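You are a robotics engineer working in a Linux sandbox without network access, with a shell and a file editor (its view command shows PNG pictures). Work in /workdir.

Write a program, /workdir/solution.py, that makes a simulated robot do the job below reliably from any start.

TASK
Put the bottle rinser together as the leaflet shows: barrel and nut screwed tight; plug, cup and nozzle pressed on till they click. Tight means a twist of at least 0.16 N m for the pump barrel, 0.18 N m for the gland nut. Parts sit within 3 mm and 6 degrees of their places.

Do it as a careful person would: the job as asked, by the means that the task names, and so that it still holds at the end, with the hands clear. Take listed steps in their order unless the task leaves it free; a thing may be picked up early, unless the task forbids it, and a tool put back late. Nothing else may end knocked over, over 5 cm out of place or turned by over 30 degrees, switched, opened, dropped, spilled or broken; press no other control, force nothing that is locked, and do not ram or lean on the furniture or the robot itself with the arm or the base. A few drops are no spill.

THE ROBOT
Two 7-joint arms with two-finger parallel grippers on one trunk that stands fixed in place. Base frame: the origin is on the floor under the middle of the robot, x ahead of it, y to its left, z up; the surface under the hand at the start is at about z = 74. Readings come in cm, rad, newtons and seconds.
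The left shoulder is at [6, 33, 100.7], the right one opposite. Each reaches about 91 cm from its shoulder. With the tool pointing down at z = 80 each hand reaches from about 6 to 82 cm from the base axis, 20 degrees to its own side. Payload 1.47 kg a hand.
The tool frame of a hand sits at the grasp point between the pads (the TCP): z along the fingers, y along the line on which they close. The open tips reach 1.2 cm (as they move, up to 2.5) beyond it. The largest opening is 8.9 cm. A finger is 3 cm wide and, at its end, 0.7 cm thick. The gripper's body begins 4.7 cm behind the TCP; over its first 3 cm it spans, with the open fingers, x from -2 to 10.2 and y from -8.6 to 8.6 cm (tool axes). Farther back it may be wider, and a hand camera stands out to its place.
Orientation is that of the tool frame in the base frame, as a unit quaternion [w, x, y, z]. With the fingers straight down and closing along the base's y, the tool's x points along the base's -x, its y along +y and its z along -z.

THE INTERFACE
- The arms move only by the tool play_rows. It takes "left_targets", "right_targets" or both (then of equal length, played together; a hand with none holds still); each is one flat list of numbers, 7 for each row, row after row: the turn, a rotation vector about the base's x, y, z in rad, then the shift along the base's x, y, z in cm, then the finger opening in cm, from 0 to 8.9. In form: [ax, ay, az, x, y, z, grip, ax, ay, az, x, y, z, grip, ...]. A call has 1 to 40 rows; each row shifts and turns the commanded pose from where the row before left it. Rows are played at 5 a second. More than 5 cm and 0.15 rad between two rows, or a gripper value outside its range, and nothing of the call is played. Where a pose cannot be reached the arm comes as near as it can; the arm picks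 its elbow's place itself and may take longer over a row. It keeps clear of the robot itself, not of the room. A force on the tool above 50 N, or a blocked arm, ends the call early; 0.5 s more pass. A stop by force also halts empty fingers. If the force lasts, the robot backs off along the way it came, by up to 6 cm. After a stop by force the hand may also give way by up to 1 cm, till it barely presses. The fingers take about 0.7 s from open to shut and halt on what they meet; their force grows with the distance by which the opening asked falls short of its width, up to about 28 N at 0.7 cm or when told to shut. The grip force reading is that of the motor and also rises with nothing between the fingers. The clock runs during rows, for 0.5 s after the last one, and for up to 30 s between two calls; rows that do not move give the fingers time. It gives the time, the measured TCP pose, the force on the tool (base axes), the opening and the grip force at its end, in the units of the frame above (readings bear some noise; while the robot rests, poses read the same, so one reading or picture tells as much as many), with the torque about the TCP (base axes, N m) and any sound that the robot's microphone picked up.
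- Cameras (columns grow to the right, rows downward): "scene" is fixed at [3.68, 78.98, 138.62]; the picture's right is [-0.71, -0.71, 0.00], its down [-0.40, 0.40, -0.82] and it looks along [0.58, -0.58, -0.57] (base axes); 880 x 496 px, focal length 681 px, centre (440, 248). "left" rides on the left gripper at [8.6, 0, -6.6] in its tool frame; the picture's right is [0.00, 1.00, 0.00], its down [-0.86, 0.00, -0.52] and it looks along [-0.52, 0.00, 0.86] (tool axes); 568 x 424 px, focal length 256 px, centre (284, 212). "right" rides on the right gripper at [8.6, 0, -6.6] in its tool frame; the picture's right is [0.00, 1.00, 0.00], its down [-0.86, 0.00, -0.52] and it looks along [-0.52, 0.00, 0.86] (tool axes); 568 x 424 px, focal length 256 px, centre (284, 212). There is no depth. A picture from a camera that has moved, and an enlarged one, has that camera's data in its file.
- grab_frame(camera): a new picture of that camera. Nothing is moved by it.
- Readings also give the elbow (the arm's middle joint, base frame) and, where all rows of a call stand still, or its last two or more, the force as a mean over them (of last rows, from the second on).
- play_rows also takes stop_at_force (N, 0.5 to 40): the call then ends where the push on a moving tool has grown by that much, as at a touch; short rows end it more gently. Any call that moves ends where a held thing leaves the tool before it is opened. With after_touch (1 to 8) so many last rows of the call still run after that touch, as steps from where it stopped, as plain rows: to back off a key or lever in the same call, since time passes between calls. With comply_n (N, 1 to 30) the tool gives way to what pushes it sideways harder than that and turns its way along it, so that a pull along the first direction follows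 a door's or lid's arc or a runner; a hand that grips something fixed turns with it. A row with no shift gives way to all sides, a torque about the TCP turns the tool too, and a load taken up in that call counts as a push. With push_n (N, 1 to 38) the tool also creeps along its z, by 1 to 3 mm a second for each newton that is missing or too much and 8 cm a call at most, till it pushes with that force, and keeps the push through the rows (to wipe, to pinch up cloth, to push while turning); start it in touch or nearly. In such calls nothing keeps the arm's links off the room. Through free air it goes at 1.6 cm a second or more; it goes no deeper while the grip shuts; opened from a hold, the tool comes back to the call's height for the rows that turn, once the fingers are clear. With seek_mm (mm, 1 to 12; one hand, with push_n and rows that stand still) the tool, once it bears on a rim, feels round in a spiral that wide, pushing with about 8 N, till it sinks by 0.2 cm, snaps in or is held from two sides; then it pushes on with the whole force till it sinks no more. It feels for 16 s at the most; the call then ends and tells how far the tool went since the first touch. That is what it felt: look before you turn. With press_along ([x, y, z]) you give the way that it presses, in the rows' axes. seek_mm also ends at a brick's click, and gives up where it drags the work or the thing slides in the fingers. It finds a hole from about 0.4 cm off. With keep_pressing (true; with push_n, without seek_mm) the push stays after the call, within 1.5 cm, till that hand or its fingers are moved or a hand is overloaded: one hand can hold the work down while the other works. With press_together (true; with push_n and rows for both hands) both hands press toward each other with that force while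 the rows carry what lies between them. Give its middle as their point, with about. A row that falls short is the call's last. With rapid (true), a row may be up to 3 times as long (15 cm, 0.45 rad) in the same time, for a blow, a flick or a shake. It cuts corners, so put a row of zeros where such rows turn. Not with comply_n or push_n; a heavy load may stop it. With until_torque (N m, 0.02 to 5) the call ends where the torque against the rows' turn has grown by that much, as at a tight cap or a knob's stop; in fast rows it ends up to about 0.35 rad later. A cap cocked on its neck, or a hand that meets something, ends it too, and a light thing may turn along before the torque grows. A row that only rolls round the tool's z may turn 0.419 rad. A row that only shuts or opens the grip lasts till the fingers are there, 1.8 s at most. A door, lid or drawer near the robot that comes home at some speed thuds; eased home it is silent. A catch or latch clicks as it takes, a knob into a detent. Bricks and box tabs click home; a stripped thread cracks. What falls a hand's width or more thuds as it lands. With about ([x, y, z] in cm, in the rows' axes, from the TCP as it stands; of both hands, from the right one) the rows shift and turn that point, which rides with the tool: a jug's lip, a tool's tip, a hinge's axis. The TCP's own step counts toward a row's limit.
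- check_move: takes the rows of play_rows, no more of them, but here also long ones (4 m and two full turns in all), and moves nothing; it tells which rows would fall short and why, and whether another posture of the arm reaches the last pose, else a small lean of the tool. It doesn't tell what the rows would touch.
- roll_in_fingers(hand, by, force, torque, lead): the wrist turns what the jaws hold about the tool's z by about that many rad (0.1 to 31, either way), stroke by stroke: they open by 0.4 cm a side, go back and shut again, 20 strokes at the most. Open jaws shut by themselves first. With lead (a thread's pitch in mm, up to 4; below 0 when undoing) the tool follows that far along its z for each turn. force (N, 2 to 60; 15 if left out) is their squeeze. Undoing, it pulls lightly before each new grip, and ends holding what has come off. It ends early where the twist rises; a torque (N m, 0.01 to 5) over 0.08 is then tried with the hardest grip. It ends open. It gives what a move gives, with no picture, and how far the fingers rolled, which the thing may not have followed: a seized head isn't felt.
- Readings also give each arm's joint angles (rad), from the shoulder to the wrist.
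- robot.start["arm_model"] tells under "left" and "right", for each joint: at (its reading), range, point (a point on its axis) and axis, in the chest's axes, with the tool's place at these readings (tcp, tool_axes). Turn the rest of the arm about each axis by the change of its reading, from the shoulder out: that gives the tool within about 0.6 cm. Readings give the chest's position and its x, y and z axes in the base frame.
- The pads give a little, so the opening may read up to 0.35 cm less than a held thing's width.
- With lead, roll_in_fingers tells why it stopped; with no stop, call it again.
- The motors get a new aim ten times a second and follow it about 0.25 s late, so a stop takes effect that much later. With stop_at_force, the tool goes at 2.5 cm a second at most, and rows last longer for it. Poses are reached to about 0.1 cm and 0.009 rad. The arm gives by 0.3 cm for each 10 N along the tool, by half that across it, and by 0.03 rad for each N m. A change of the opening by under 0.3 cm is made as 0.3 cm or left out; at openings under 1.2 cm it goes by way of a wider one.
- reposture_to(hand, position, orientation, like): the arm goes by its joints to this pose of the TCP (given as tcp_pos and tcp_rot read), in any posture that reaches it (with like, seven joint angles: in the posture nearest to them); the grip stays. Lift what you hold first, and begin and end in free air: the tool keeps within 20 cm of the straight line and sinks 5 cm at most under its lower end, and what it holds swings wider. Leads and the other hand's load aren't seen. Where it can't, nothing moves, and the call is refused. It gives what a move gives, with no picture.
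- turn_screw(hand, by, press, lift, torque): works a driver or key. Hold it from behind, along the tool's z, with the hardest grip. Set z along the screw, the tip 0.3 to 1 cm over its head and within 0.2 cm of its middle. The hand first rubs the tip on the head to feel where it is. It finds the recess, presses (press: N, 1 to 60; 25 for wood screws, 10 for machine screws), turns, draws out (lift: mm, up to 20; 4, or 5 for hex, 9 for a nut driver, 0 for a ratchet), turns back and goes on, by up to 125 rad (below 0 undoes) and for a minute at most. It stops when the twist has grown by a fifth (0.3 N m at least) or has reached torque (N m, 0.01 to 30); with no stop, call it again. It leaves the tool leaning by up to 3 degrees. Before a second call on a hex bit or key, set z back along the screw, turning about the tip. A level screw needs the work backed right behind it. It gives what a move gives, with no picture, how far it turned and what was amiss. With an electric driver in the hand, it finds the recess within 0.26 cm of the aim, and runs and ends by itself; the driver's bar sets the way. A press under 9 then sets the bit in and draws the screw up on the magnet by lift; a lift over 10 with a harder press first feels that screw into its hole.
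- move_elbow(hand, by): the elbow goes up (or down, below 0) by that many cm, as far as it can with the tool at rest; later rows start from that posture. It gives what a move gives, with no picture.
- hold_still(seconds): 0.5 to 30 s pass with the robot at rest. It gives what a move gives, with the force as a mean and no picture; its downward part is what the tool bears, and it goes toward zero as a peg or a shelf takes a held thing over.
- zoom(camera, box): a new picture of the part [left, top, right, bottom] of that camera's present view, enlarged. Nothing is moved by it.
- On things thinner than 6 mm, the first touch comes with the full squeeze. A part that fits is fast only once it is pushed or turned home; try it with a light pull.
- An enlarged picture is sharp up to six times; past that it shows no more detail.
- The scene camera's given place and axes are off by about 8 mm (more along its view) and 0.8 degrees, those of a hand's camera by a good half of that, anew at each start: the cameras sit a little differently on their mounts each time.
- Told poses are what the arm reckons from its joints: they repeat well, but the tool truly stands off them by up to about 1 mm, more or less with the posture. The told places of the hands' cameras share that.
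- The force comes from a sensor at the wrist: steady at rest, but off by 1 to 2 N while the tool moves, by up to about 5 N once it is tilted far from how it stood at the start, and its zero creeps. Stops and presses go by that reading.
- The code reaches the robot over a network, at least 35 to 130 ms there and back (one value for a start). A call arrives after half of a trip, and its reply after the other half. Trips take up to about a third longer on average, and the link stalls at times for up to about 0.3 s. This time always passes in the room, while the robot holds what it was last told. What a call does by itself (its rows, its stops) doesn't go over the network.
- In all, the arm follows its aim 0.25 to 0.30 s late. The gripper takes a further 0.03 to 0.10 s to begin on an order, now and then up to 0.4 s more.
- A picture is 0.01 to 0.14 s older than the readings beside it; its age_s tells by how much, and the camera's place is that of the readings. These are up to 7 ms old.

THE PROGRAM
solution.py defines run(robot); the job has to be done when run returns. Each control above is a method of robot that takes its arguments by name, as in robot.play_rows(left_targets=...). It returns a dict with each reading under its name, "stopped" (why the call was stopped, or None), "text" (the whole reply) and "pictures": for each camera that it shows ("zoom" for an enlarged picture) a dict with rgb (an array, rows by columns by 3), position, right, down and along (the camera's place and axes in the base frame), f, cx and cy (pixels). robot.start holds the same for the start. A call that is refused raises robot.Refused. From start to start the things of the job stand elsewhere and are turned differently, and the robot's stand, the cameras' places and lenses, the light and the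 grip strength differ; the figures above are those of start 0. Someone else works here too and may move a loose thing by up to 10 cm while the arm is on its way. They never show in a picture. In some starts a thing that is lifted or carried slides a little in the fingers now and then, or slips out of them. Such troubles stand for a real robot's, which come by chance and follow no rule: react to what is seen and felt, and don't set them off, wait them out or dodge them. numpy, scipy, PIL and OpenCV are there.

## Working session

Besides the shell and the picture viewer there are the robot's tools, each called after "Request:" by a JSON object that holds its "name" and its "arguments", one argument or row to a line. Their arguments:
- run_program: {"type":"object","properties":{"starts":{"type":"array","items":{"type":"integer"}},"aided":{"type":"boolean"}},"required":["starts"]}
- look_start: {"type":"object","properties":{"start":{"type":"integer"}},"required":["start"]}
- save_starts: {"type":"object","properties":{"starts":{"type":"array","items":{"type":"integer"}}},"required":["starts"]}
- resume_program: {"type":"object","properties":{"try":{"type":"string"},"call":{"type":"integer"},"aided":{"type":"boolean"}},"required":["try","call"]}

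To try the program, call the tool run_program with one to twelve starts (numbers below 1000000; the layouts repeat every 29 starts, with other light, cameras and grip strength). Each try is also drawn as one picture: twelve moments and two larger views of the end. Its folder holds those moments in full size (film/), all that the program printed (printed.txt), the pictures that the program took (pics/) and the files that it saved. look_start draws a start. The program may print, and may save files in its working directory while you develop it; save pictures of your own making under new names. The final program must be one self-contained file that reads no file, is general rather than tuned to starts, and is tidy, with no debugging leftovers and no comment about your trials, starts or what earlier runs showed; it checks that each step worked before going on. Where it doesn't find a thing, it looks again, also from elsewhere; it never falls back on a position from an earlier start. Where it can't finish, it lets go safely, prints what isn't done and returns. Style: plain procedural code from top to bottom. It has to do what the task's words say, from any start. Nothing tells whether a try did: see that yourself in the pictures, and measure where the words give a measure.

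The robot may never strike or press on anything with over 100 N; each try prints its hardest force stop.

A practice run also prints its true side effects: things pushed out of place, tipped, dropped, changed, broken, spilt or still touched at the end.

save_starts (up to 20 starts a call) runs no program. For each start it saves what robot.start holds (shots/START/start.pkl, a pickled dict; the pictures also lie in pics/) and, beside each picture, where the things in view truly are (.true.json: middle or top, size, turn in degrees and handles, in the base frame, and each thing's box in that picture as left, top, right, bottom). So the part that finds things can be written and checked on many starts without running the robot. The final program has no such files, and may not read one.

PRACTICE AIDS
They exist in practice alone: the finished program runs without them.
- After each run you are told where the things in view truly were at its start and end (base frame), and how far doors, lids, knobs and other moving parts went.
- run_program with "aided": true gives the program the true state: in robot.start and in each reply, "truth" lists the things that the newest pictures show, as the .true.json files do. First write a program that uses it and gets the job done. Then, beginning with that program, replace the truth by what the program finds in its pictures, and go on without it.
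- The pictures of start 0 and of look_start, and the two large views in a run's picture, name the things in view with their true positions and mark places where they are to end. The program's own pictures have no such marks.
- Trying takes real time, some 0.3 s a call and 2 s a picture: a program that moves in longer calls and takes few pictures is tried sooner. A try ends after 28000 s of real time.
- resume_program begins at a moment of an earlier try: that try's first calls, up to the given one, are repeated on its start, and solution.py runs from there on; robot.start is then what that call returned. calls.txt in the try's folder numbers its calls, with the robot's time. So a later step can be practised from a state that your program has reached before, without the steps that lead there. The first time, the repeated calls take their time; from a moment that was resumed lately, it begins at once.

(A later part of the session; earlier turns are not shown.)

```bash
cd /workdir && cat src/c_*.py src/d_*.py
```

```text
# ---------------------------------------------------------------- pictures

def camera_pose(picture):
    left, _, right = np.linalg.svd(np.array([picture[k] for k in ("right", "down", "along")]).T)
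    return frame(picture["position"], left @ right)


def view_of(hand, picture):
    """A hand camera's picture with its calibrated camera and the tool's pose."""
    tool = frame(rig.reading[hand + "_tcp_pos"], camera_pose(picture)[:3, :3] @ CAMERA_AXES.T)
    return SimpleNamespace(hand=hand, rgb=picture["rgb"], f=picture["f"], blurred={}, tool=tool,
                           centre=np.array([picture["cx"], picture["cy"]]) - 0.5,
                           camera=tool @ rig.mount[hand], opening=opening_of(hand))


def project(view, points):
    local = carry(inverse(view.camera), points)
    return view.centre + view.f * local[..., :2] / np.maximum(local[..., 2:], 0.1)


def zoom_on(hand, middle, radius):
    """An enlarged picture that shows a ball of this radius round the middle."""
    size, f = rig.picture_size[hand], rig.focal[hand]
    local = carry(inverse(tool_pose(hand) @ rig.mount[hand]), middle)
    depth = max(local[2], 1.0)
    half = size * np.clip(f * radius * np.linalg.norm(local) / depth ** 2 / size[1], 1 / 12, 0.5)
    centre = np.clip(size / 2 + f * local[:2] / depth, half, size - half)
    box = np.clip(np.r_[centre - half, centre + half], 0, np.r_[size, size])
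    return view_of(hand, call("zoom", camera=hand, box=box.tolist())["pictures"]["zoom"])


def blurred(view, sigma):
    level = int(np.clip(round(2 * np.log2(sigma / 0.7)), 0, 8))
    if level not in view.blurred:
        view.blurred[level] = cv2.GaussianBlur(view.rgb.astype(np.float32), (0, 0),
                                               0.7 * 2 ** (level / 2))
    return view.blurred[level]


def sample(image, pixels):
    return cv2.remap(image, pixels.astype(np.float32), None, cv2.INTER_LINEAR,
                     borderMode=cv2.BORDER_REPLICATE)


# ---------------------------------------------------------------- fitting a part to its edges

ON_TABLE = (1, 1, 1e-4, 1e-4, 1e-4, 0.05)
SETTLED = (0.5, 0.5, 0.002, 0.001, 0.001, 0.2)
UPRIGHT = (1, 1, 1, 1e-4, 1e-4, 1e-4)
FREE = (0.5, 0.5, 0.5, 0.2, 0.2, 0.2)


def behind_section(section, points, eye):
    """Which points a body of revolution hides from the eye, all in the body's frame."""
    ray = eye - points
    rise = np.where(np.abs(ray[:, 2:]) < 1e-3, 1e-3, ray[:, 2:])
    (radius, height), (widen, climb) = section[:-1].T, np.diff(section, axis=0).T
    first, further = (height - points[:, 2:]) / rise, climb / rise
    x, y = points[:, :1] + first * ray[:, :1], points[:, 1:2] + first * ray[:, 1:2]
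    dx, dy = further * ray[:, :1], further * ray[:, 1:2]
    a = dx * dx + dy * dy - widen * widen
    a = np.where(np.abs(a) < 1e-12, 1e-12, a)
    b = x * dx + y * dy - radius * widen
    square = b * b - a * (x * x + y * y - radius * radius)
    hidden = np.zeros(a.shape, bool)
    for sign in (-1, 1):
        share = (-b + sign * np.sqrt(np.maximum(square, 0))) / a
        along = first + share * further
        hidden |= (square > 0) & (share >= 0) & (share <= 1) & (along > 1e-4) & (along < 1)
    return hidden.any(axis=1)


def behind_parts(parts, points, eye):
    hidden, rays = np.zeros(len(points), bool), unit(points - eye)
    for name, pose in parts:
        middle = middle_of(name, pose) - eye
        near = ~hidden & (middle @ middle - (rays @ middle) ** 2 < size_of(name) ** 2)
        if near.any():
            to_part = inverse(pose)
            hidden[near] = behind_section(SECTIONS[name], carry(to_part, points[near]), carry(to_part, eye))
    return hidden


def behind_fingers(view, points, margin=0.05):
    to_tool = inverse(view.tool)
    eye = carry(to_tool, view.camera[:3, 3])
    ray = (carry(to_tool, points) - eye + 1e-9)[:, None, None]
    ends = (finger_boxes(view.opening) + [[-margin], [margin]] - eye) / ray
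    enter, leave = ends.min(axis=2).max(axis=2), ends.max(axis=2).min(axis=2)
    return ((enter < leave) & (enter > 0) & (enter < 1)).any(axis=1)


def section_edges(section, eye):
    """Points and directions of a body's creases and outline that the eye sees, in its frame."""
    steps = np.diff(section, axis=0)
    normals = unit(np.c_[steps[:, 1], -steps[:, 0]])
    found = []
    for index, ((radius, height), (widen, climb)) in enumerate(zip(section, steps)):
        if radius > 0:
            angles = np.linspace(0, 2 * np.pi, int(np.clip(40 * radius, 24, 120)), endpoint=False)
            normal = unit(normals[index] + normals[index - 1] + 1e-6)
            found.append(np.c_[angles, np.tile([radius, height, *normal, 0, 1, 0],
                                               (len(angles), 1))])
        if climb > 0.2:
            cosine = (radius + widen * (eye[2] - height) / climb) / (np.hypot(*eye[:2]) + 1e-6)
            shares = np.linspace(0.1, 0.9, int(np.clip(7 * np.hypot(widen, climb), 2, 30)))
            for sign in (-1, 1) if abs(cosine) < 1 else ():
                angle = np.arctan2(eye[1], eye[0]) + sign * np.arccos(cosine)
                found.append(np.c_[np.full(len(shares), angle),
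                                   section[index] + shares[:, None] * steps[index],
                                   np.tile([*normals[index], widen, 0, climb], (len(shares), 1))])
    angles, radii, heights, outward, upward, *direction = np.concatenate(found).T[:, :, None]
    out = np.c_[np.cos(angles), np.sin(angles), 0 * angles]
    points = radii * out + heights * UP
    directions = direction[0] * out + direction[1] * np.cross(UP, out) + direction[2] * UP
    seen = ~behind_section(section, points + 0.006 * (outward * out + upward * UP), eye)
    return points[seen], unit(directions[seen])


def line_edges(corners):
    points = np.linspace(corners[:-1], corners[1:], 60, axis=1)
    return points.reshape(-1, 3), np.repeat(unit(np.diff(corners, axis=0)), 60, axis=0)


def part_edges(name, eye):
    """The edges of a part that the eye sees, in the part's frame."""
    if name == "leaflet":
        return line_edges(LEAFLET)
    if name in BOARDS:
        points, directions = line_edges(rim_of(name))
        facing = (np.cross(directions, UP) * (eye - points)).sum(axis=1) > 0
        return np.r_[points, points[facing] - UP], np.r_[directions, directions[facing]]
    if name == "ball":
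        angles = np.linspace(0, 2 * np.pi, 60, endpoint=False)
        ring = np.array([heading(a) for a in angles]) @ tipped(unit(eye - 0.7 * UP)).T
        return 0.7 * (UP + ring), np.cross(unit(eye), ring)
    points, directions = section_edges(SECTIONS[name], eye)
    if name == "grid":
        more = section_edges(SECTIONS["hub"], eye)
        seen = ~behind_section(SECTIONS["hub"], points, eye) & (points[:, 2] > 0.5)
        return np.r_[points[seen], more[0]], np.r_[directions[seen], more[1]]
    return points, directions


def edges_in(view, name, pose, others=()):
    """The part's edges in the base frame, less those that are hidden or outside the picture."""
    eye = view.camera[:3, 3]
    points, directions = part_edges(name, carry(inverse(pose), eye))
    points, directions = carry(pose, points), directions @ pose[:3, :3].T
    pixels = project(view, points)
    seen = ((pixels > 3) & (pixels < np.array(view.rgb.shape[1::-1]) - 4)).all(axis=1)
    seen &= ~behind_fingers(view, points)
    seen[seen] = ~behind_parts(others, points[seen], eye)
    return points[seen], directions[seen]


def match_edges(view, points, directions, reach):
    """Looks across each model edge for an edge of the picture, about this far.

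    Gives the way across the edge in space, how far the picture's edge lies that way, and its
    strength from 0 to 1.
    """
    if not len(points):
        return np.zeros((0, 3)), np.zeros(0), np.zeros(0)
    pixels = project(view, points)
    along = unit(project(view, points + 0.01 * directions) - pixels)
    across = np.c_[-along[:, 1], along[:, 0]]
    depth = (points - view.camera[:3, 3]) @ view.camera[:3, 2]
    slope = np.c_[across * view.f, -(across * (pixels - view.centre)).sum(axis=1)]
    slope = slope @ view.camera[:3, :3].T / depth[:, None]
    scale = np.linalg.norm(slope, axis=1)
    step = max(reach * np.median(scale) / 7, 0.5)
    offsets = np.arange(-9, 10) * step
    line = pixels[:, None] + across[:, None] * offsets[:, None]
    colours = np.mean([sample(blurred(view, 0.9 * step), line + along[:, None] * aside)
                       for aside in np.array([-1.5, 0, 1.5]) * max(step, 1.5)], axis=0)
    change = np.linalg.norm(colours[:, 2:] - colours[:, :-2], axis=2)
    before, here, after = change[:, :-2], change[:, 1:-1], change[:, 2:]
    where = offsets[2:-2] + step * (after - before) / np.maximum(4 * here - 2 * (after + before), 1e-6)
    strength = here ** 2 / (here ** 2 + 8 ** 2) * (here >= before) * (here >= after)
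    best = (strength * here ** 0.3 * np.exp(-0.5 * (where / (3.5 * step)) ** 2)).argmax(axis=1)
    pick = np.arange(len(best)), best
    return slope / scale[:, None], np.where(strength[pick] > 0, where[pick], 0) / scale, strength[pick]


def robust_step(slopes, misses, strengths, reach, slack, so_far):
    """The change of the unknowns that best removes the misses, with outliers weighed down."""
    change = np.zeros(len(slack))
    for tolerance in reach * np.array([1, 0.5, 0.33, 0.33]):
        weights = strengths / (1 + ((misses - slopes @ change) / tolerance) ** 2) ** 2 / (2 * reach) ** 2
        change = np.linalg.solve(slopes.T @ (slopes * weights[:, None]) + np.diag(slack ** -2.0),
                                 slopes.T @ (weights * misses) - so_far / slack ** 2)
    return change


def motion_slopes(points, ways, basis):
    """How far points go along their ways as they shift along and turn about the basis's axes."""
    return np.c_[ways @ basis[:3, :3], np.cross(points - basis[:3, 3], ways) @ basis[:3, :3]]


def nudge(change):
    return frame(change[:3], turn(change[3:]))


def fit(name, pose, views, reaches, slack, basis=None, others=()):
    """Moves a part's pose onto its edges in the views, looking less and less far.

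    The slack says how freely it shifts along and turns about the axes of the basis.
    """
    if basis is None:
        basis = frame(middle_of(name, pose) if name in SECTIONS else pose[:3, 3])
    start, total = pose, np.zeros(6)
    for reach in np.repeat(reaches, 2):
        slopes, misses, strengths = [], [], []
        for view in views:
            points, directions = edges_in(view, name, pose, others)
            ways, miss, strength = match_edges(view, points, directions, reach)
            slopes.append(motion_slopes(points, ways, basis @ frame(total[:3])))
            misses.append(miss)
            strengths.append(strength)
        total += robust_step(np.concatenate(slopes), np.concatenate(misses),
                             np.concatenate(strengths), reach, np.array(slack, float), total)
        pose = basis @ nudge(total) @ inverse(basis) @ start
    return pose


def agreement(name, pose, view, others=()):
    """The share of the part's visible edges that lie on an edge of the picture."""
    points, directions = edges_in(view, name, pose, others)
    if len(points) < 20:
        return 0.0
    tolerance = max(0.03, 1.2 * np.linalg.norm(pose[:3, 3] - view.camera[:3, 3]) / view.f)
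    _, misses, strengths = match_edges(view, points, directions, 1.5 * tolerance)
    return float(np.mean(strengths * np.exp(-0.5 * (misses / tolerance) ** 2)))


# ---------------------------------------------------------------- finding the boards and the leaflet

def polygons_of(view, clouds):
    """A mask of the picture that covers each of these convex clouds of points."""
    mask = np.zeros(view.rgb.shape[:2], np.uint8)
    for cloud in clouds:
        pixels = np.clip(project(view, cloud), -2e4, 2e4).astype(np.int32)
        cv2.fillConvexPoly(mask, cv2.convexHull(pixels), 1)
    return mask


def corners_of(box):
    return np.stack(np.meshgrid(*np.transpose(box)), axis=-1).reshape(-1, 3)


def finger_mask(view):
    boxes = finger_boxes(view.opening) + [[-0.12], [0.12]]
    boxes[..., 2] = np.maximum(boxes[..., 2], -5.5)
    return polygons_of(view, [carry(view.tool, corners_of(box)) for box in boxes])


def plan_view(views, level):
    """The mean of the views' pictures, laid on a level plane; rows run along x, columns along y."""
    points = np.stack(np.meshgrid(np.arange(20, 105, 0.25), np.arange(-60, 80, 0.25), [level],
                                  indexing="ij"), axis=-1)[:, :, 0]
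    total = np.full(points.shape[:2] + (4,), 1e-6)
    for view in views:
        free = np.pad(1.0 - finger_mask(view)[1:-1, 1:-1], 1)
        colours = np.log(blurred(view, 1.4) + 4)
        colours -= np.median(colours[free > 0], axis=0)
        layer = sample(np.dstack([colours * free[..., None], free]), project(view, points))
        total += layer * (unit(view.camera[:3, 3] - points)[..., 2:] ** 4)
    return (total[..., :3] / total[..., 3:]).astype(np.float32)


def find_rectangle(plan, size, level, sides, taken=()):
    """Where a rectangle's rim is highest in the plan, against what lies outside these sides."""
    x, y = np.mgrid[-100:101, -100:101] * 0.25
    best = (-np.inf,)
    for yaw in np.radians(np.arange(-24, 25, 1.5)):
        along, across = x * np.cos(yaw) + y * np.sin(yaw), y * np.cos(yaw) - x * np.sin(yaw)
        beyond = np.array([-along, along, -across, across]) - np.repeat(size, 2)[:, None, None] / 2
        outside, wanted = beyond.max(axis=0), np.isin(beyond.argmax(axis=0), sides)
        pattern = -np.sign(outside) * np.clip(1.3 - np.abs(outside), 0, 0.5) * wanted
        score = cv2.filter2D(plan, -1, (pattern - pattern.sum() * abs(pattern) / abs(pattern).sum()))
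        for pose in taken:
            spot = np.round((pose[1::-1, 3] - [-60, 20]) / 0.25).astype(int)
            cv2.circle(score, spot.tolist(), 80, -1e9, -1)
        row, column = np.unravel_index(score.argmax(), score.shape)
        if score[row, column] > best[0]:
            best = score[row, column], frame([20 + row / 4, column / 4 - 60, level], turn(UP * yaw))
    return best[1]


def find_furniture(views):
    plan = plan_view(views, TABLE + 1)
    wooden = np.abs(plan[..., 0] + plan[..., 2] - 2 * plan[..., 1]) < 0.25
    brown = np.clip(plan[..., 0] - plan[..., 1], -0.1, 0.15) * 3 - np.clip(plan[..., 1], -0.8, 0.3)
    brown = np.where(wooden, brown, 0.3).astype(np.float32)
    rig.boards = {}
    for name, size in BOARDS.items():
        pose = find_rectangle(brown, size, TABLE + 1, (0, 1, 2, 3), rig.boards.values())
        fits = [fit(name, pose @ frame([0, aside, 0]), views, (0.3, 0.12), ON_TABLE)
                for aside in (-0.6, 0, 0.6)]
        rig.boards[name] = max(fits, key=lambda f: sum(agreement(name, f, view) for view in views))
    plan = plan_view(views, TABLE)
    pale = np.clip(plan[..., 2] - plan[..., 0], 0, 0.2) * (np.arange(len(plan)) > 220)[:, None]
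    pose = find_rectangle(pale.astype(np.float32), (6, 42), TABLE, (0, 2, 3)) @ frame([-3, 0, 0])
    rig.leaflet = fit("leaflet", pose, views, (0.5, 0.25, 0.12), ON_TABLE)
    rig.ground = np.full(MAP_SHAPE, TABLE, np.float32)
    for name, pose in rig.boards.items():
        paint(rig.ground, carry(pose, rim_of(name)), TABLE + 1)
        for x, y, radius, height, hole in PEGS[name]:
            paint(rig.ground, carry(pose, [x, y, 0] + radius * CIRCLE), TABLE + 1 + height)
            if hole:
                paint(rig.ground, carry(pose, [x, y, 0] + hole * CIRCLE), TABLE + 1)
    for share in np.linspace(0, 1, 120):
        x, y, z = share * LEAFLET[0] + (1 - share) * LEAFLET[1]
        paint(rig.ground, carry(rig.leaflet, [(x, y, 0), (x, -y, 0), (20, -y, 0), (20, y, 0)]), TABLE + z)


# ---------------------------------------------------------------- height maps

MAP_CORNER, MAP_SHAPE, MAP_CELL = np.array([0, -90]), (1200, 1900), 0.1
CIRCLE = np.array([heading(angle) for angle in np.linspace(0, 2 * np.pi, 32, endpoint=False)])


def cells_of(points):
    cells = np.round((points[..., :2] - MAP_CORNER) / MAP_CELL).astype(np.int32)
    cells = np.clip(cells, 0, np.array(MAP_SHAPE) - 1)
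    return cells[..., 0], cells[..., 1]


def paint(heights, corners, height):
    cv2.fillConvexPoly(heights, np.stack(cells_of(corners)[::-1], axis=1), float(height))


def floor_under(points):
    """The height of what a thing would lie on at these places."""
    floor = rig.ground[cells_of(points)]
    if "bowl" in rig.fitted:
        inside = np.linalg.norm(points[..., :2] - rig.bowl[:2, 3], axis=-1) < 8
        floor = np.where(inside, TABLE + (6.4 if "grid" in rig.fitted else 0.8), floor)
    return floor


def rest_error(name, pose):
    """How far the part floats over what it could lie on, or is sunk into it."""
    points = carry(pose, surface_of(name, 0.08 * size_of(name)))
    gaps = points[:, 2] - floor_under(points + 0.2 * CIRCLE[::8, None])
    return max(gaps.min(), -gaps.max(axis=0).min(), 0)


# ---------------------------------------------------------------- finding the parts

def scale_of(view):
    """About how many pixels a cm takes on the table."""
    ray = view.camera[:3, :3] @ np.r_[(view.rgb.shape[1::-1] - 2 * view.centre) / 2 / view.f, 1]
    return view.f * -ray[2] / (view.camera[2, 3] - TABLE - 2)


def colour_masks(view, colour):
    """Masks of what looks like this colour, from a lenient one to a strict one."""
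    picture = np.log(blurred(view, scale_of(view) / 40) + 4)
    red, blue = picture[..., 0] - picture[..., 1], picture[..., 2] - picture[..., 1]
    if colour == "red":
        return [(red > 0.3) & (red + blue > level) for level in (0.25, 0.5)]
    if colour == "orange":
        return [(red > level) & (red + blue < 0.35) & (2 * red + blue > 0) for level in (0.48, 0.56)]
    if colour == "yellow":
        return [(blue < level) & (red > 0) & (red < 0.55) for level in (-0.65, -0.9)]
    if colour == "green":
        return [(red < level) & (blue < 0) for level in (0.0, -0.15)]
    if colour == "blue":
        return [(blue > level) & (blue > red + level) for level in (-0.12, -0.03, 0.08)]
    if colour == "black":
        return [(picture.max(axis=2) < np.log(level)) & (abs(red + blue) < 0.25) & (blue < 0.1)
                for level in (80, 64, 50, 40, 31)]
    if colour == "white":
        pale = blue - red
        plain = (abs(red + blue) < 0.2) & (pale < 0)
        return [plain & (pale > level) for level in np.median(pale) + np.arange(-0.03, 0.3, 0.04)]
    speckles = speckle_in(view), speckle_in(view, cv2.MORPH_BLACKHAT)
    return [speckle > level for speckle in speckles for level in (0.07, 0.12, 0.2, 0.33)]


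def disc(radius):
    return cv2.getStructuringElement(cv2.MORPH_ELLIPSE, (2 * int(radius) + 3,) * 2)


def speckle_in(view, kind=cv2.MORPH_TOPHAT):
    """How much the picture glitters round each pixel, as bright steel does."""
    scale = scale_of(view)
    grey = np.log(blurred(view, scale / 45)[..., 1] + 10)
    glints = cv2.morphologyEx(grey, kind, disc(0.12 * scale))
    return cv2.morphologyEx(glints, cv2.MORPH_CLOSE, disc(0.2 * scale))


def outlines_in(view, colour, covered):
    """Each patch of the colour as the planes through the eye that touch it from all sides.

    A plane is (normal, offset, weight); it weighs little where something cuts the patch off.
    """
    cut = cv2.dilate(np.pad(covered[1:-1, 1:-1], 1, constant_values=1), np.ones((7, 7)))
    sides = np.array([heading(a)[:2] for a in np.arange(24) * np.pi / 12])
    speck = disc((0.1 if colour == "steel" else 0.04) * scale_of(view))
    outlines = []
    for mask in colour_masks(view, colour):
        mask = cv2.morphologyEx((mask & (covered == 0)).astype(np.uint8), cv2.MORPH_OPEN, speck)
        for contour in cv2.findContours(mask, cv2.RETR_LIST, cv2.CHAIN_APPROX_SIMPLE)[0]:
            if cv2.contourArea(contour, True) < -(0.4 * scale_of(view)) ** 2:
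                touch = contour[(contour[:, 0] @ sides.T).argmax(axis=0), 0]
                offsets = ((touch - view.centre) * sides).sum(axis=1) + 0.5
                normals = unit(np.c_[sides, -offsets / view.f]) @ view.camera[:3, :3].T
                weights = np.where(cut[touch[:, 1], touch[:, 0]], 1e-3, 1.0)
                outlines.append(np.c_[normals, normals @ view.camera[:3, 3], weights])
    return outlines


def extent_of(name, axes, normals):
    """How far a part with each of these axes reaches from its middle along each normal."""
    section = SECTIONS[name] if name != "grid" else np.r_[SECTIONS[name], SECTIONS["hub"]]
    radii, heights = cv2.convexHull(section.astype(np.float32))[:, 0].T
    cosines = (axes @ normals.T)[..., None]
    return (cosines * (heights - height_of(name) / 2)
            + np.sqrt(np.maximum(1 - cosines ** 2, 0)) * radii).max(axis=2)


def axes_to_try(name, count):
    """Axes spread evenly over all the ways that the part may lie; the first is upright."""
    lowest = {"bowl": 1, "grid": 0.9, "seal": 0, "strainer": 0, "spring": 0}.get(name, -1)
    rises = np.linspace(1, lowest, int(count * (1 - lowest) / 2) + 1)
    angles, flat = 2.39996 * np.arange(len(rises)), np.sqrt(1 - rises ** 2)
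    return np.c_[flat * np.cos(angles), flat * np.sin(angles), rises]


def fit_outline(name, planes, axes, floor=TABLE + 0.6, firmness=0.02):
    """For each axis, where the part's middle lies within the planes, and how well it fits."""
    planes = np.r_[planes, [[0, 0, -1, -floor, firmness]]]
    normals, weights = planes[:, :3], planes[:, 4]
    wanted = planes[:, 3] - extent_of(name, axes, normals)
    tolerance = 0.07 + 0.025 * size_of(name)
    trust = np.ones_like(wanted)
    for width in (8, 4, 2, 1.5):
        weighted = (trust * weights)[:, None] * normals.T
        middles = np.linalg.solve(weighted @ normals, weighted @ wanted[..., None])[..., 0]
        misses = (middles @ normals.T - wanted) / tolerance
        trust = 1 / (1 + (misses / width) ** 2) ** 2
        trust[:, -1] = 1
    quality = (1 / (1 + misses[:, :-1] ** 2)) @ weights[:-1] / (0.3 + 0.7 * weights[:-1]).sum()
    return middles, quality / (1 + (misses[:, -1] * tolerance / 2.5) ** 4)


def pose_from(name, middle, axis):
    return frame(middle - axis * height_of(name) / 2, tipped(axis))


def covered_in(view, name):
    """Where the fingers, or things that could be taken for the part, are in the picture."""
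    clouds = [carry(rig.leaflet, LEAFLET)] if COLOURS[name] in ("white", "steel") else []
    if name == "ball":
        clouds += [(carry(pose, surface_of(other, 0.5)) + 0.25 * CIRCLE[::8, None]).reshape(-1, 3)
                   for other, pose in things("ball")
                   if other != "bowl" and unit(pose[:3, 3] - view.camera[:3, 3]) @ view.camera[:3, 2] > 0.4]
    return finger_mask(view) | polygons_of(view, clouds)


def on_table(point):
    return 20 < point[0] < 95 and abs(point[1]) < 75 and rig.ground[cells_of(point)] < TABLE + 4


def sightings_of(name, views):
    """Patches in the shape of the part as (quality, middle, view's index, planes), best first."""
    found, axes = [], axes_to_try(name, 150)
    for index, view in enumerate(views):
        for planes in outlines_in(view, COLOURS[name], covered_in(view, name)):
            if fit_outline(name, planes, axes[::12])[1].max() > 0.1:
                middles, quality = fit_outline(name, planes, axes)
                found.append((quality.max(), middles[quality.argmax()], index, planes))
    found = [s for s in found if s[0] > 0.25 and on_table(s[1])]
    return sorted(found, key=lambda s: -s[0])


def in_sight(view, point, share=0.48):
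    pixel = project(view, point) / view.rgb.shape[1::-1]
    return (abs(pixel - 0.5) < share).all() and not behind_fingers(view, point[None], 0.2)[0]


def ball_places(views):
    """Small pale and glittering spots as (score, pose), best first."""
    points = np.stack(np.meshgrid(np.arange(24, 88, 0.15), np.arange(-55, 65, 0.15), [0],
                                  indexing="ij"), axis=-1)[:, :, 0]
    floor = cv2.morphologyEx(floor_under(points), cv2.MORPH_OPEN, disc(8))
    points[..., 2] = floor + 0.95
    total, count = np.zeros((2,) + floor.shape)
    for view in views:
        picture = np.log(blurred(view, 1) + 4)
        free = np.pad(1 - covered_in(view, "ball")[1:-1, 1:-1], 1).astype(np.float32)
        pale = np.clip(picture[..., 2] - picture[..., 0], -0.8, 0)
        pale, glitter, free = np.moveaxis(sample(np.dstack([pale, speckle_in(view), free]),
                                                 project(view, points)), 2, 0)
        pale, glitter = (cv2.morphologyEx(cv2.GaussianBlur(layer, (0, 0), 1.6), cv2.MORPH_TOPHAT, disc(6))
                         for layer in (pale, glitter))
        free = cv2.erode(free, disc(1))
        total += np.tanh(3.2 * np.sqrt(pale * glitter)) * free
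        count += free
    score, found = total / np.maximum(count, 1.5), []
    for _ in range(5):
        best = np.unravel_index(score.argmax(), score.shape)
        found.append((score[best], frame([*points[best][:2], floor[best]])))
        cv2.circle(score, (int(best[1]), int(best[0])), 12, 0, -1)
    return found


def best_pose(name, planes, views, presence):
    """The pose that best explains the planes and the views' edges, as (score, pose)."""
    axes, options = axes_to_try(name, 3000), []
    middles, quality = fit_outline(name, planes, axes)
    left = quality * (quality > 0.6 * quality.max())
    while left.max() > 0 and len(options) < 4:
        best = left.argmax()
        left *= axes @ axes[best] < 0.9
        options.append((quality[best], pose_from(name, middles[best], axes[best]), FREE))
    for floor in np.unique(floor_under(middles[quality.argmax()] + CIRCLE))[:3]:
        for chosen in (axes[:1], np.r_[CIRCLE, CIRCLE @ turn(UP * np.pi / 32)]):
            middles, quality = fit_outline(name, planes, chosen, floor, 1e4)
            best = quality.argmax()
            if quality[best] > 0.4 * options[0][0]:
                options.append((quality[best], pose_from(name, middles[best], chosen[best]), SETTLED))
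    results = []
    for quality, pose, slack in options:
        score = quality * presence
        if name != "spring":
            pose = fit(name, pose, views, (0.25, 0.12, 0.06), slack)
            score = 0.3 * score + 0.7 * np.mean([agreement(name, pose, view) for view in views])
        score *= 0.3 + 0.7 * np.mean([in_sight(view, middle_of(name, pose), 0.5) for view in views])
        score *= 1 - 0.4 * min(rest_error(name, pose), 0.7) - 0.08 * (pose[2, 2] < -0.7)
        results.append((score * (1.05 if slack == SETTLED else 1), pose))
    return max(results, key=lambda result: result[0])


def locate(name, views):
    """The part's most likely poses in these views as (score, pose), best first."""
    if name == "ball":
        return ball_places(views)
    sightings, results = sightings_of(name, views), []
    while sightings and len(results) < 4:
        spot = sightings[0][1]
        near = [(s[3][:, :3] @ spot - s[3][:, 3]).max() < 0.4 or s is sightings[0] for s in sightings]
        group = {s[2]: s[3] for s, close in reversed(list(zip(sightings, near))) if close}
        sightings = [s for s, close in zip(sightings, near) if not close]
        seeing = [view for index, view in enumerate(views) if index in group or in_sight(view, spot)]
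        presence = len(group) / max(len(seeing), 2)
        results.append(best_pose(name, np.concatenate(list(group.values())), seeing, presence))
    return sorted(results, key=lambda result: -result[0])
```

```bash
cd /workdir && cat src/e_*.py src/f_*.py
```

```text
# ---------------------------------------------------------------- keeping clear of things

BODY_BOXES = np.array([[(-2.4, -5, -13), (3, 5, -4.7)], [(6.5, -2.2, -10), (11, 2.2, -5.4)],
                       [(2, -1.5, -18), (9, 1.5, -8)], [(-4.8, -4.8, -32), (4.8, 4.8, -13)]])
YAWS = np.arange(24) * np.pi / 12


def hand_boxes(opening):
    return np.concatenate([finger_boxes(opening), BODY_BOXES])


@cache
def hand_points(opening):
    """Points all over the hand in the tool frame, closest together on the fingers."""
    clouds = []
    for low, high in hand_boxes(opening):
        spacing = np.clip(-0.2 * high[2], 0.35, 1.6)
        steps = [np.linspace(a, b, int((b - a) / spacing) + 2) for a, b in zip(low, high)]
        points = np.stack(np.meshgrid(*steps), axis=-1).reshape(-1, 3)
        clouds.append(points[((points == low) | (points == high)).any(axis=1)])
    return np.concatenate(clouds)


def points_of(name, pose):
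    return carry(pose, surface_of(name, 0.2 + 0.05 * size_of(name)))


def obstacles(but=None):
    return np.concatenate([points_of(*thing) for thing in things(but)] + [np.zeros((0, 3))])


def clearance(tool, opening, points):
    """How far the hand stays from the furniture and from these points, up to 0.6 cm."""
    local = hand_points(round(opening, 1))
    hand = carry(tool, local) + np.outer(np.where(local[:, 2] > -1, 0.12, -0.4), UP)
    hand = hand[(hand[:, 2] < TABLE + 3) | (hand[:, 0] > rig.leaflet[0, 3] - 8)]
    room = 0.0
    for margin in (0.15, 0.35, 0.6):
        if (hand[:, 2] < rig.ground[cells_of(hand + margin * CIRCLE[::8, None])]).any():
            break
        room = margin
    near = carry(inverse(tool), points)
    near = near[(np.abs(near - [3, 0, -14]) < [9, 9.5, 18]).all(axis=1), None]
    boxes = hand_boxes(opening)
    outside = np.maximum(boxes[:, 0] - near, near - boxes[:, 1]).clip(0)
    return np.linalg.norm(outside, axis=2).min(initial=room)


def rise_needed(points, margin=1.5):
    """How far these points must rise to pass over everything; below 0 if they could sink."""
    rise = (rig.ground[cells_of(points + [margin, 0, 0])] - points[:, 2]).max()
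    for name, pose in things():
        middle, cloud = middle_of(name, pose), points_of(name, pose)
        radius = np.linalg.norm(cloud[:, :2] - middle[:2], axis=1).max()
        over = np.linalg.norm(points[:, :2] - middle[:2], axis=1) < radius + margin
        rise = max(rise, cloud[:, 2].max() - points[over, 2].min(initial=1e3))
    return rise + margin


def moving_points(hand, wider):
    """Points of the hand and of what it holds, in the tool frame."""
    clouds = [hand_points(round(opening, 1))[::5] for opening in (opening_of(hand), wider)]
    return np.concatenate(clouds + ([points_of(*rig.held[hand])] if rig.held[hand] else []))


def way_over(hand, goal, joints, opening):
    """Poses that lead up, across over everything and down to the goal.

    The wrist turns the way that its joints allow, and does so well in front of the leaflet.
    """
    start, first, cloud = rig.aim[hand], joints_of(hand), moving_points(hand, opening)
    distance = np.linalg.norm((goal - start)[:2, 3])
    count = int(max(np.abs(joints - first).max() / 0.25, distance / 3)) + 1
    shares = np.linspace(0, 1, count + 1)
    axes = [start[:3, :3]] + [arm_pose(hand, first + share * (joints - first))[0][:3, :3]
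                              for share in shares[1:-1]] + [goal[:3, :3]]
    line = [frame(start[:3, 3] + share * (goal - start)[:3, 3], turned)
            for share, turned in zip(shares, axes)]
    ways = []
    for limit in (200, 66, 56):
        way = [start] + [shifted(pose, [min(limit - pose[0, 3], 0), 0, 0]) for pose in line] + [goal]
        level = max(pose[2, 3] + rise_needed(carry(pose, cloud)) for pose in way)
        if distance > 6:
            level = max(level, TABLE + 9 - min((cloud @ turned[2]).min() for turned in axes))
        ways.append((level - 0.02 * min(limit, 76), way, level))
        if level < TABLE + 17:
            break
    _, way, level = min(ways, key=lambda option: option[0])
    way = [shifted(pose, UP * max(level - pose[2, 3], 0)) for pose in way]
    return way[:1] + [pose for last, pose in zip(way, way[1:]) if np.abs(pose - last).max() > 1e-3]


def go(hand, poses, step=3.5, **options):
    """A move that must not be stopped."""
    if poses and play(hand, rows_through(hand, poses, step), **options)["stopped"]:
        raise Trouble(f"the {hand} hand was stopped: {rig.reading['stopped']}")


def travel(hand, goal, opening=None):
    """Takes the hand to the goal, changing its opening once it is up; the other makes room first."""
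    if rig.working not in (None, hand):
        park(rig.working)
    rig.working, joints = hand, posture_for(hand, goal)
    if joints is None:
        raise Trouble(f"the {hand} hand can't reach a pose")
    opening = rig.grip[hand] if opening is None else opening
    way = way_over(hand, goal, joints, opening)
    if way[0][2, 3] > rig.aim[hand][2, 3] + 0.1:
        go(hand, way[:1], 2.5)
    rig.grip[hand] = opening
    go(hand, way[1:] or way, 3.0 if rig.held[hand] else 4.5)
    short = np.linalg.norm(difference(tool_pose(hand), way[-1]) * np.repeat([15, 1], 3))
    if short > 2 or abs(joints_of(hand)[4] - joints[4]) > 1.8:
        rise(hand, TABLE + 26)
        reposture(hand, shifted(way[-1], UP * max(TABLE + 26 - way[-1][2, 3], 0)), joints)
    if np.abs(rig.aim[hand] - goal).max() > 1e-3:
        go(hand, [goal], 2.5)


def rise(hand, level):
    go(hand, [shifted(rig.aim[hand], UP * max(level - rig.aim[hand][2, 3], 0))], 2.5)


def parking_pose(hand):
    return pointing_down([28, 42 * SIDE[hand], TABLE + 26], 1.4 * SIDE[hand])


def park(hand):
    rig.working = None
    travel(hand, parking_pose(hand), OPEN)
    rig.working = None


def effort(hand, tool):
    """A rough price for holding the tool so: far out, across, turned round or after a change."""
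    away = flange_of(hand, tool)
    facing = unit(away[:2]) @ unit(tool[:2, 0])
    return (max(np.linalg.norm(away) - 62, 0) / 30 + max(-SIDE[hand] * tool[1, 3] - 5, 0) / 15
            + 0.1 * (1 - facing) + 0.5 * (facing < -0.85) + 0.3 * (rig.working not in (None, hand)))


def awkwardness(joints):
    """A price for a wrist that is near the end of its turn, straight or bent backward."""
    return max(abs(joints[6]) - 2.4, 0) + np.clip(0.3 - joints[5], 0, 0.4) + max(abs(joints[4]) - 1.2, 0)


def cheapest_first(options, surcharge):
    """Yields options, given as (price, ...), by their price plus a surcharge that is slow to
    work out; a surcharge of None rules an option out."""
    queue = sorted((option[0], index, False) for index, option in enumerate(options))
    while queue:
        price, index, final = heapq.heappop(queue)
        if final:
            yield options[index][1:]
        elif (more := surcharge(*options[index][1:])) is not None:
            heapq.heappush(queue, (price + more, index, True))


def approach_of(tool):
    """The way that is nearest to straight up and slides the pads along themselves."""
    return unit(UP - tool[2, 1] * tool[:3, 1])


def tightness(hand, tool, openings, points):
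    """A price for how narrowly the hand gets to this pose, or None if it doesn't."""
    room = 1.0
    for back in (0, 1, 2.5, 5):
        room = min(room, clearance(shifted(tool, back * approach_of(tool)), openings[0], points))
        if room < 0.1:
            return None
    joints = posture_for(hand, tool)
    if joints is None or clearance(tool, openings[1], np.zeros((0, 3))) < 0.1:
        return None
    return 3 * max(0.45 - room, 0) + awkwardness(joints)


# ---------------------------------------------------------------- looking round

def close_up(hand, name, pose, spare=0.8):
    return zoom_on(hand, middle_of(name, pose), 1.1 * size_of(name) + spare)


def wide_view(hand):
    """The camera's whole view, put together from four enlarged quarters."""
    half = rig.picture_size[hand] / 2
    boxes = [np.r_[half * corner, half * corner + half] for corner in ((0, 0), (1, 0), (0, 1), (1, 1))]
    tiles = [view_of(hand, call("zoom", camera=hand, box=box.tolist())["pictures"]["zoom"])
             for box in boxes]
    tiles[0].rgb = np.vstack([np.hstack([tile.rgb for tile in tiles[k:k + 2]]) for k in (0, 2)])
    return tiles[0]


def survey():
    """Views of the whole table, each time from another line."""
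    x, height = ((57, 26), (42, 30), (61, 27))[rig.surveys % 3]
    rig.surveys += 1
    views = []
    for hand, stops in (("left", (44, 22, 0)), ("right", (-2, -24))):
        for y in stops:
            look_from(hand, pointing_down([x, y, TABLE + height], SIDE[hand] * np.pi / 2))
            views.append(wide_view(hand))
    return views


def look_pose(hand, point, yaw, pitches, distance):
    """A pose in free air that points the camera at the point, as (price, tool, joints), or None."""
    for price, pitch in enumerate(pitches):
        tool = pointing_down((0, 0, 0), yaw, pitch)
        camera = tool @ rig.mount[hand]
        tool = shifted(tool, point - distance * camera[:3, 2] - camera[:3, 3])
        lift = max(rise_needed(carry(tool, hand_points(OPEN)[::5]), 2), TABLE + 15 - tool[2, 3], 0)
        tool = shifted(tool, lift * UP)
        joints = posture_for(hand, tool) if lift < 9 else None
        if joints is not None and joints[5] > 0.2:
            return 0.2 * price + 0.03 * lift + effort(hand, tool) + awkwardness(joints), tool, joints
    return None


def hidden_share(name, pose, eye):
    points = points_of(name, pose)
    return behind_parts(things(name), points[::len(points) // 40 + 1], eye).mean()


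def two_looks(name, pose, distance=25):
    """A hand and two poses of it that show the part freely from two sides."""
    pairs, middle = [], middle_of(name, pose)
    for hand in HANDS:
        looks = []
        for yaw in YAWS[::2] + rig.chance.uniform(0, 0.5) if SIDE[hand] * middle[1] > -18 else ():
            if look := look_pose(hand, middle, yaw, (0, 0.25, -0.25, -0.45), distance):
                price, tool, joints = look
                price += 2 * hidden_share(name, pose, (tool @ rig.mount[hand])[:3, 3])
                looks.append((price, yaw, joints[6], tool))
        for first, second in permutations(looks, 2):
            turning = abs(first[2] - joints_of(hand)[6]) + abs(second[2] - first[2]) + abs(second[2])
            price = first[0] + second[0] + np.cos(first[1] - second[1]) ** 2 + 0.04 * turning
            pairs.append((price, hand, (first[3], second[3])))
    if not pairs:
        raise Trouble(f"no hand can look at the {name}")
    return min(pairs, key=lambda pair: pair[0])[1:]


def look_from(hand, tool):
    travel(hand, tool, OPEN)
    rest(hand)


def taken_by_other(name, pose, claimed):
    """Whether a sighting is only another part, whose place is known."""
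    middle = middle_of(name, pose)
    return any(np.linalg.norm(middle - middle_of(other, place)) < max(1.2, 0.4 * size_of(other))
               for other, place in claimed if other not in (name, "bowl"))


def find_parts(views):
    """Notes where the parts that aren't fitted lie, and other places where they might."""
    wanted = [name for name in COLOURS if name not in rig.fitted and name != "bowl"]
    before, rig.loose = rig.loose, {name: pose for name, pose in rig.loose.items() if name == "bowl"}
    rig.guesses = {name: [] for name in COLOURS}
    for names in ([name for name in wanted if name != "ball"], {"ball"} & set(wanted)):
        found = [(score * (1.4 if np.linalg.norm((pose - before.get(name, 0))[:2, 3]) < 1.5 else 1), name, pose)
                 for name in names for score, pose in locate(name, views)]
        for score, name, pose in sorted(found, key=lambda sighting: -sighting[0]):
            if name not in rig.loose and not taken_by_other(name, pose, things()):
                rig.loose[name] = pose
            else:
                rig.guesses[name].append(pose)


def find_bowl(views):
    """The bowl's pose from the outline of its colour."""
    sightings = sightings_of("bowl", views)
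    if not sightings:
        raise Trouble("the bowl is not in sight")
    return frame([*sightings[0][1][:2], TABLE])


def take_stock():
    """Looks over the whole table for the bowl and the loose parts."""
    views = survey()
    bowl = fit("bowl", find_bowl(views), views, (0.6, 0.3, 0.12), (1, 1, 1e-4, 1e-4, 1e-4, 1e-4))
    if "bowl" in rig.fitted:
        rig.bowl = bowl
    else:
        rig.loose["bowl"] = bowl
    find_parts(views)


def look_closely(name, guess):
    """Two close views of a place; gives them if they show the part, and notes its pose."""
    for _ in range(2):
        hand, tools = two_looks(name, guess)
        views = []
        for tool in tools:
            look_from(hand, tool)
            views.append(close_up(hand, name, guess, 2.2))
        found = [(score, pose) for score, pose in locate(name, views)
                 if not taken_by_other(name, pose, things())]
        if not found:
            return None
        for score, pose in found:
            if np.linalg.norm(middle_of(name, pose) - middle_of(name, guess)) < 2.2 and score > 0.3:
                rig.loose[name] = pose
                return views
        guess = found[0][1]
    return None


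def seek(name):
    """Close views of a loose part, wherever it has got to."""
    for surveys_left in (3, 2, 1, 0):
        guesses = [rig.loose[name]] if name in rig.loose else []
        for guess in guesses + (rig.guesses[name][:2] if surveys_left < 3 else []):
            if views := look_closely(name, guess):
                return views
        if surveys_left:
            take_stock()
    raise Lost(f"the {name} is nowhere to be seen")


def see_bowl(hand):
    """Refits the bowl to a new picture from where the hand is."""
    others = things("bowl") + ([(rig.held[hand][0], held_pose(hand))] if rig.held[hand] else [])
    view = close_up(hand, "bowl", rig.bowl, 0)
    bowl = fit("bowl", rig.bowl, [view], (0.4, 0.2, 0.1, 0.05), UPRIGHT, others=others)
    if agreement("bowl", bowl, view, others) < 0.3:
        view = zoom_on(hand, rig.bowl[:3, 3], 40)
        bowl = fit("bowl", find_bowl([view]), [view], (0.8, 0.4, 0.2, 0.1), UPRIGHT)
        if agreement("bowl", bowl, view) < 0.3:
            raise Trouble("the bowl is not where it was")
    rig.bowl = frame([*bowl[:2, 3], TABLE])
    return view


# ---------------------------------------------------------------- calibrating the hand cameras

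def calibration_views(hand, bowl, count):
    middle, looks = middle_of("bowl", bowl), []
    for index, yaw in enumerate(YAWS):
        pitches = ((0, -0.25, -0.45), (-0.25, 0, -0.45), (0.3, 0, -0.25))[index % 3]
        if look := look_pose(hand, middle, yaw, pitches, (24, 31)[index % 2]):
            looks.append(look)
    looks.sort(key=lambda look: look[2][6] * np.sign(-joints_of(hand)[6] or 1))
    if len(looks) < 3:
        raise Trouble(f"the {hand} hand can't look at the bowl")
    views = []
    for index in np.unique(np.linspace(0, len(looks) - 1, count).round().astype(int)):
        look_from(hand, looks[index][1])
        views.append(close_up(hand, "bowl", bowl, 1.5))
    return views


def remount(hand, mount, views):
    rig.mount[hand] = mount
    for view in views:
        view.camera = view.tool @ rig.mount[view.hand]


def calibrate(hand, bowl, count):
    """Finds how the camera truly sits on the hand from views of the bowl; gives the bowl's pose."""
    views, mount = calibration_views(hand, bowl, count), rig.mount[hand]
    slopes, places = [[0, 0, 0, 0, 0, 3], *(0.03 * np.eye(6)[:3])], [3 * TABLE, 0, 0, 0]
    for view in views:
        for _, middle, _, _ in sightings_of("bowl", [view])[:1]:
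            alone = fit("bowl", pose_from("bowl", middle, UP), [view], (0.5, 0.25, 0.1), UPRIGHT)
            slopes += np.c_[-view.camera[:3, :3], np.eye(3)].tolist()
            places += alone[:3, 3].tolist()
    rough = np.linalg.lstsq(np.array(slopes), np.array(places), rcond=None)[0]
    total = np.r_[rough[:3], 0, 0, 0, rough[3:] - [*rough[3:5], TABLE]]
    slack = np.array([0.6, 0.6, 0.6, 0.01, 0.01, 0.01, 1, 1, 0.02])
    for reach in np.repeat([0.5, 0.25, 0.12, 0.06, 0.05], 2):
        remount(hand, mount @ nudge(total[:6]), views)
        bowl = frame([*rough[3:5], TABLE] + total[6:])
        matches = []
        for view in views:
            points, directions = edges_in(view, "bowl", bowl)
            ways, misses, strengths = match_edges(view, points, directions, reach)
            matches.append((np.c_[-motion_slopes(points, ways, view.camera), ways], misses, strengths))
        total += robust_step(*map(np.concatenate, zip(*matches)), reach, slack, total)
    if min(agreement("bowl", bowl, view) for view in views) < 0.35:
        rig.mount[hand] = mount
        raise Trouble(f"the {hand} camera's views of the bowl don't agree")
    return bowl
```

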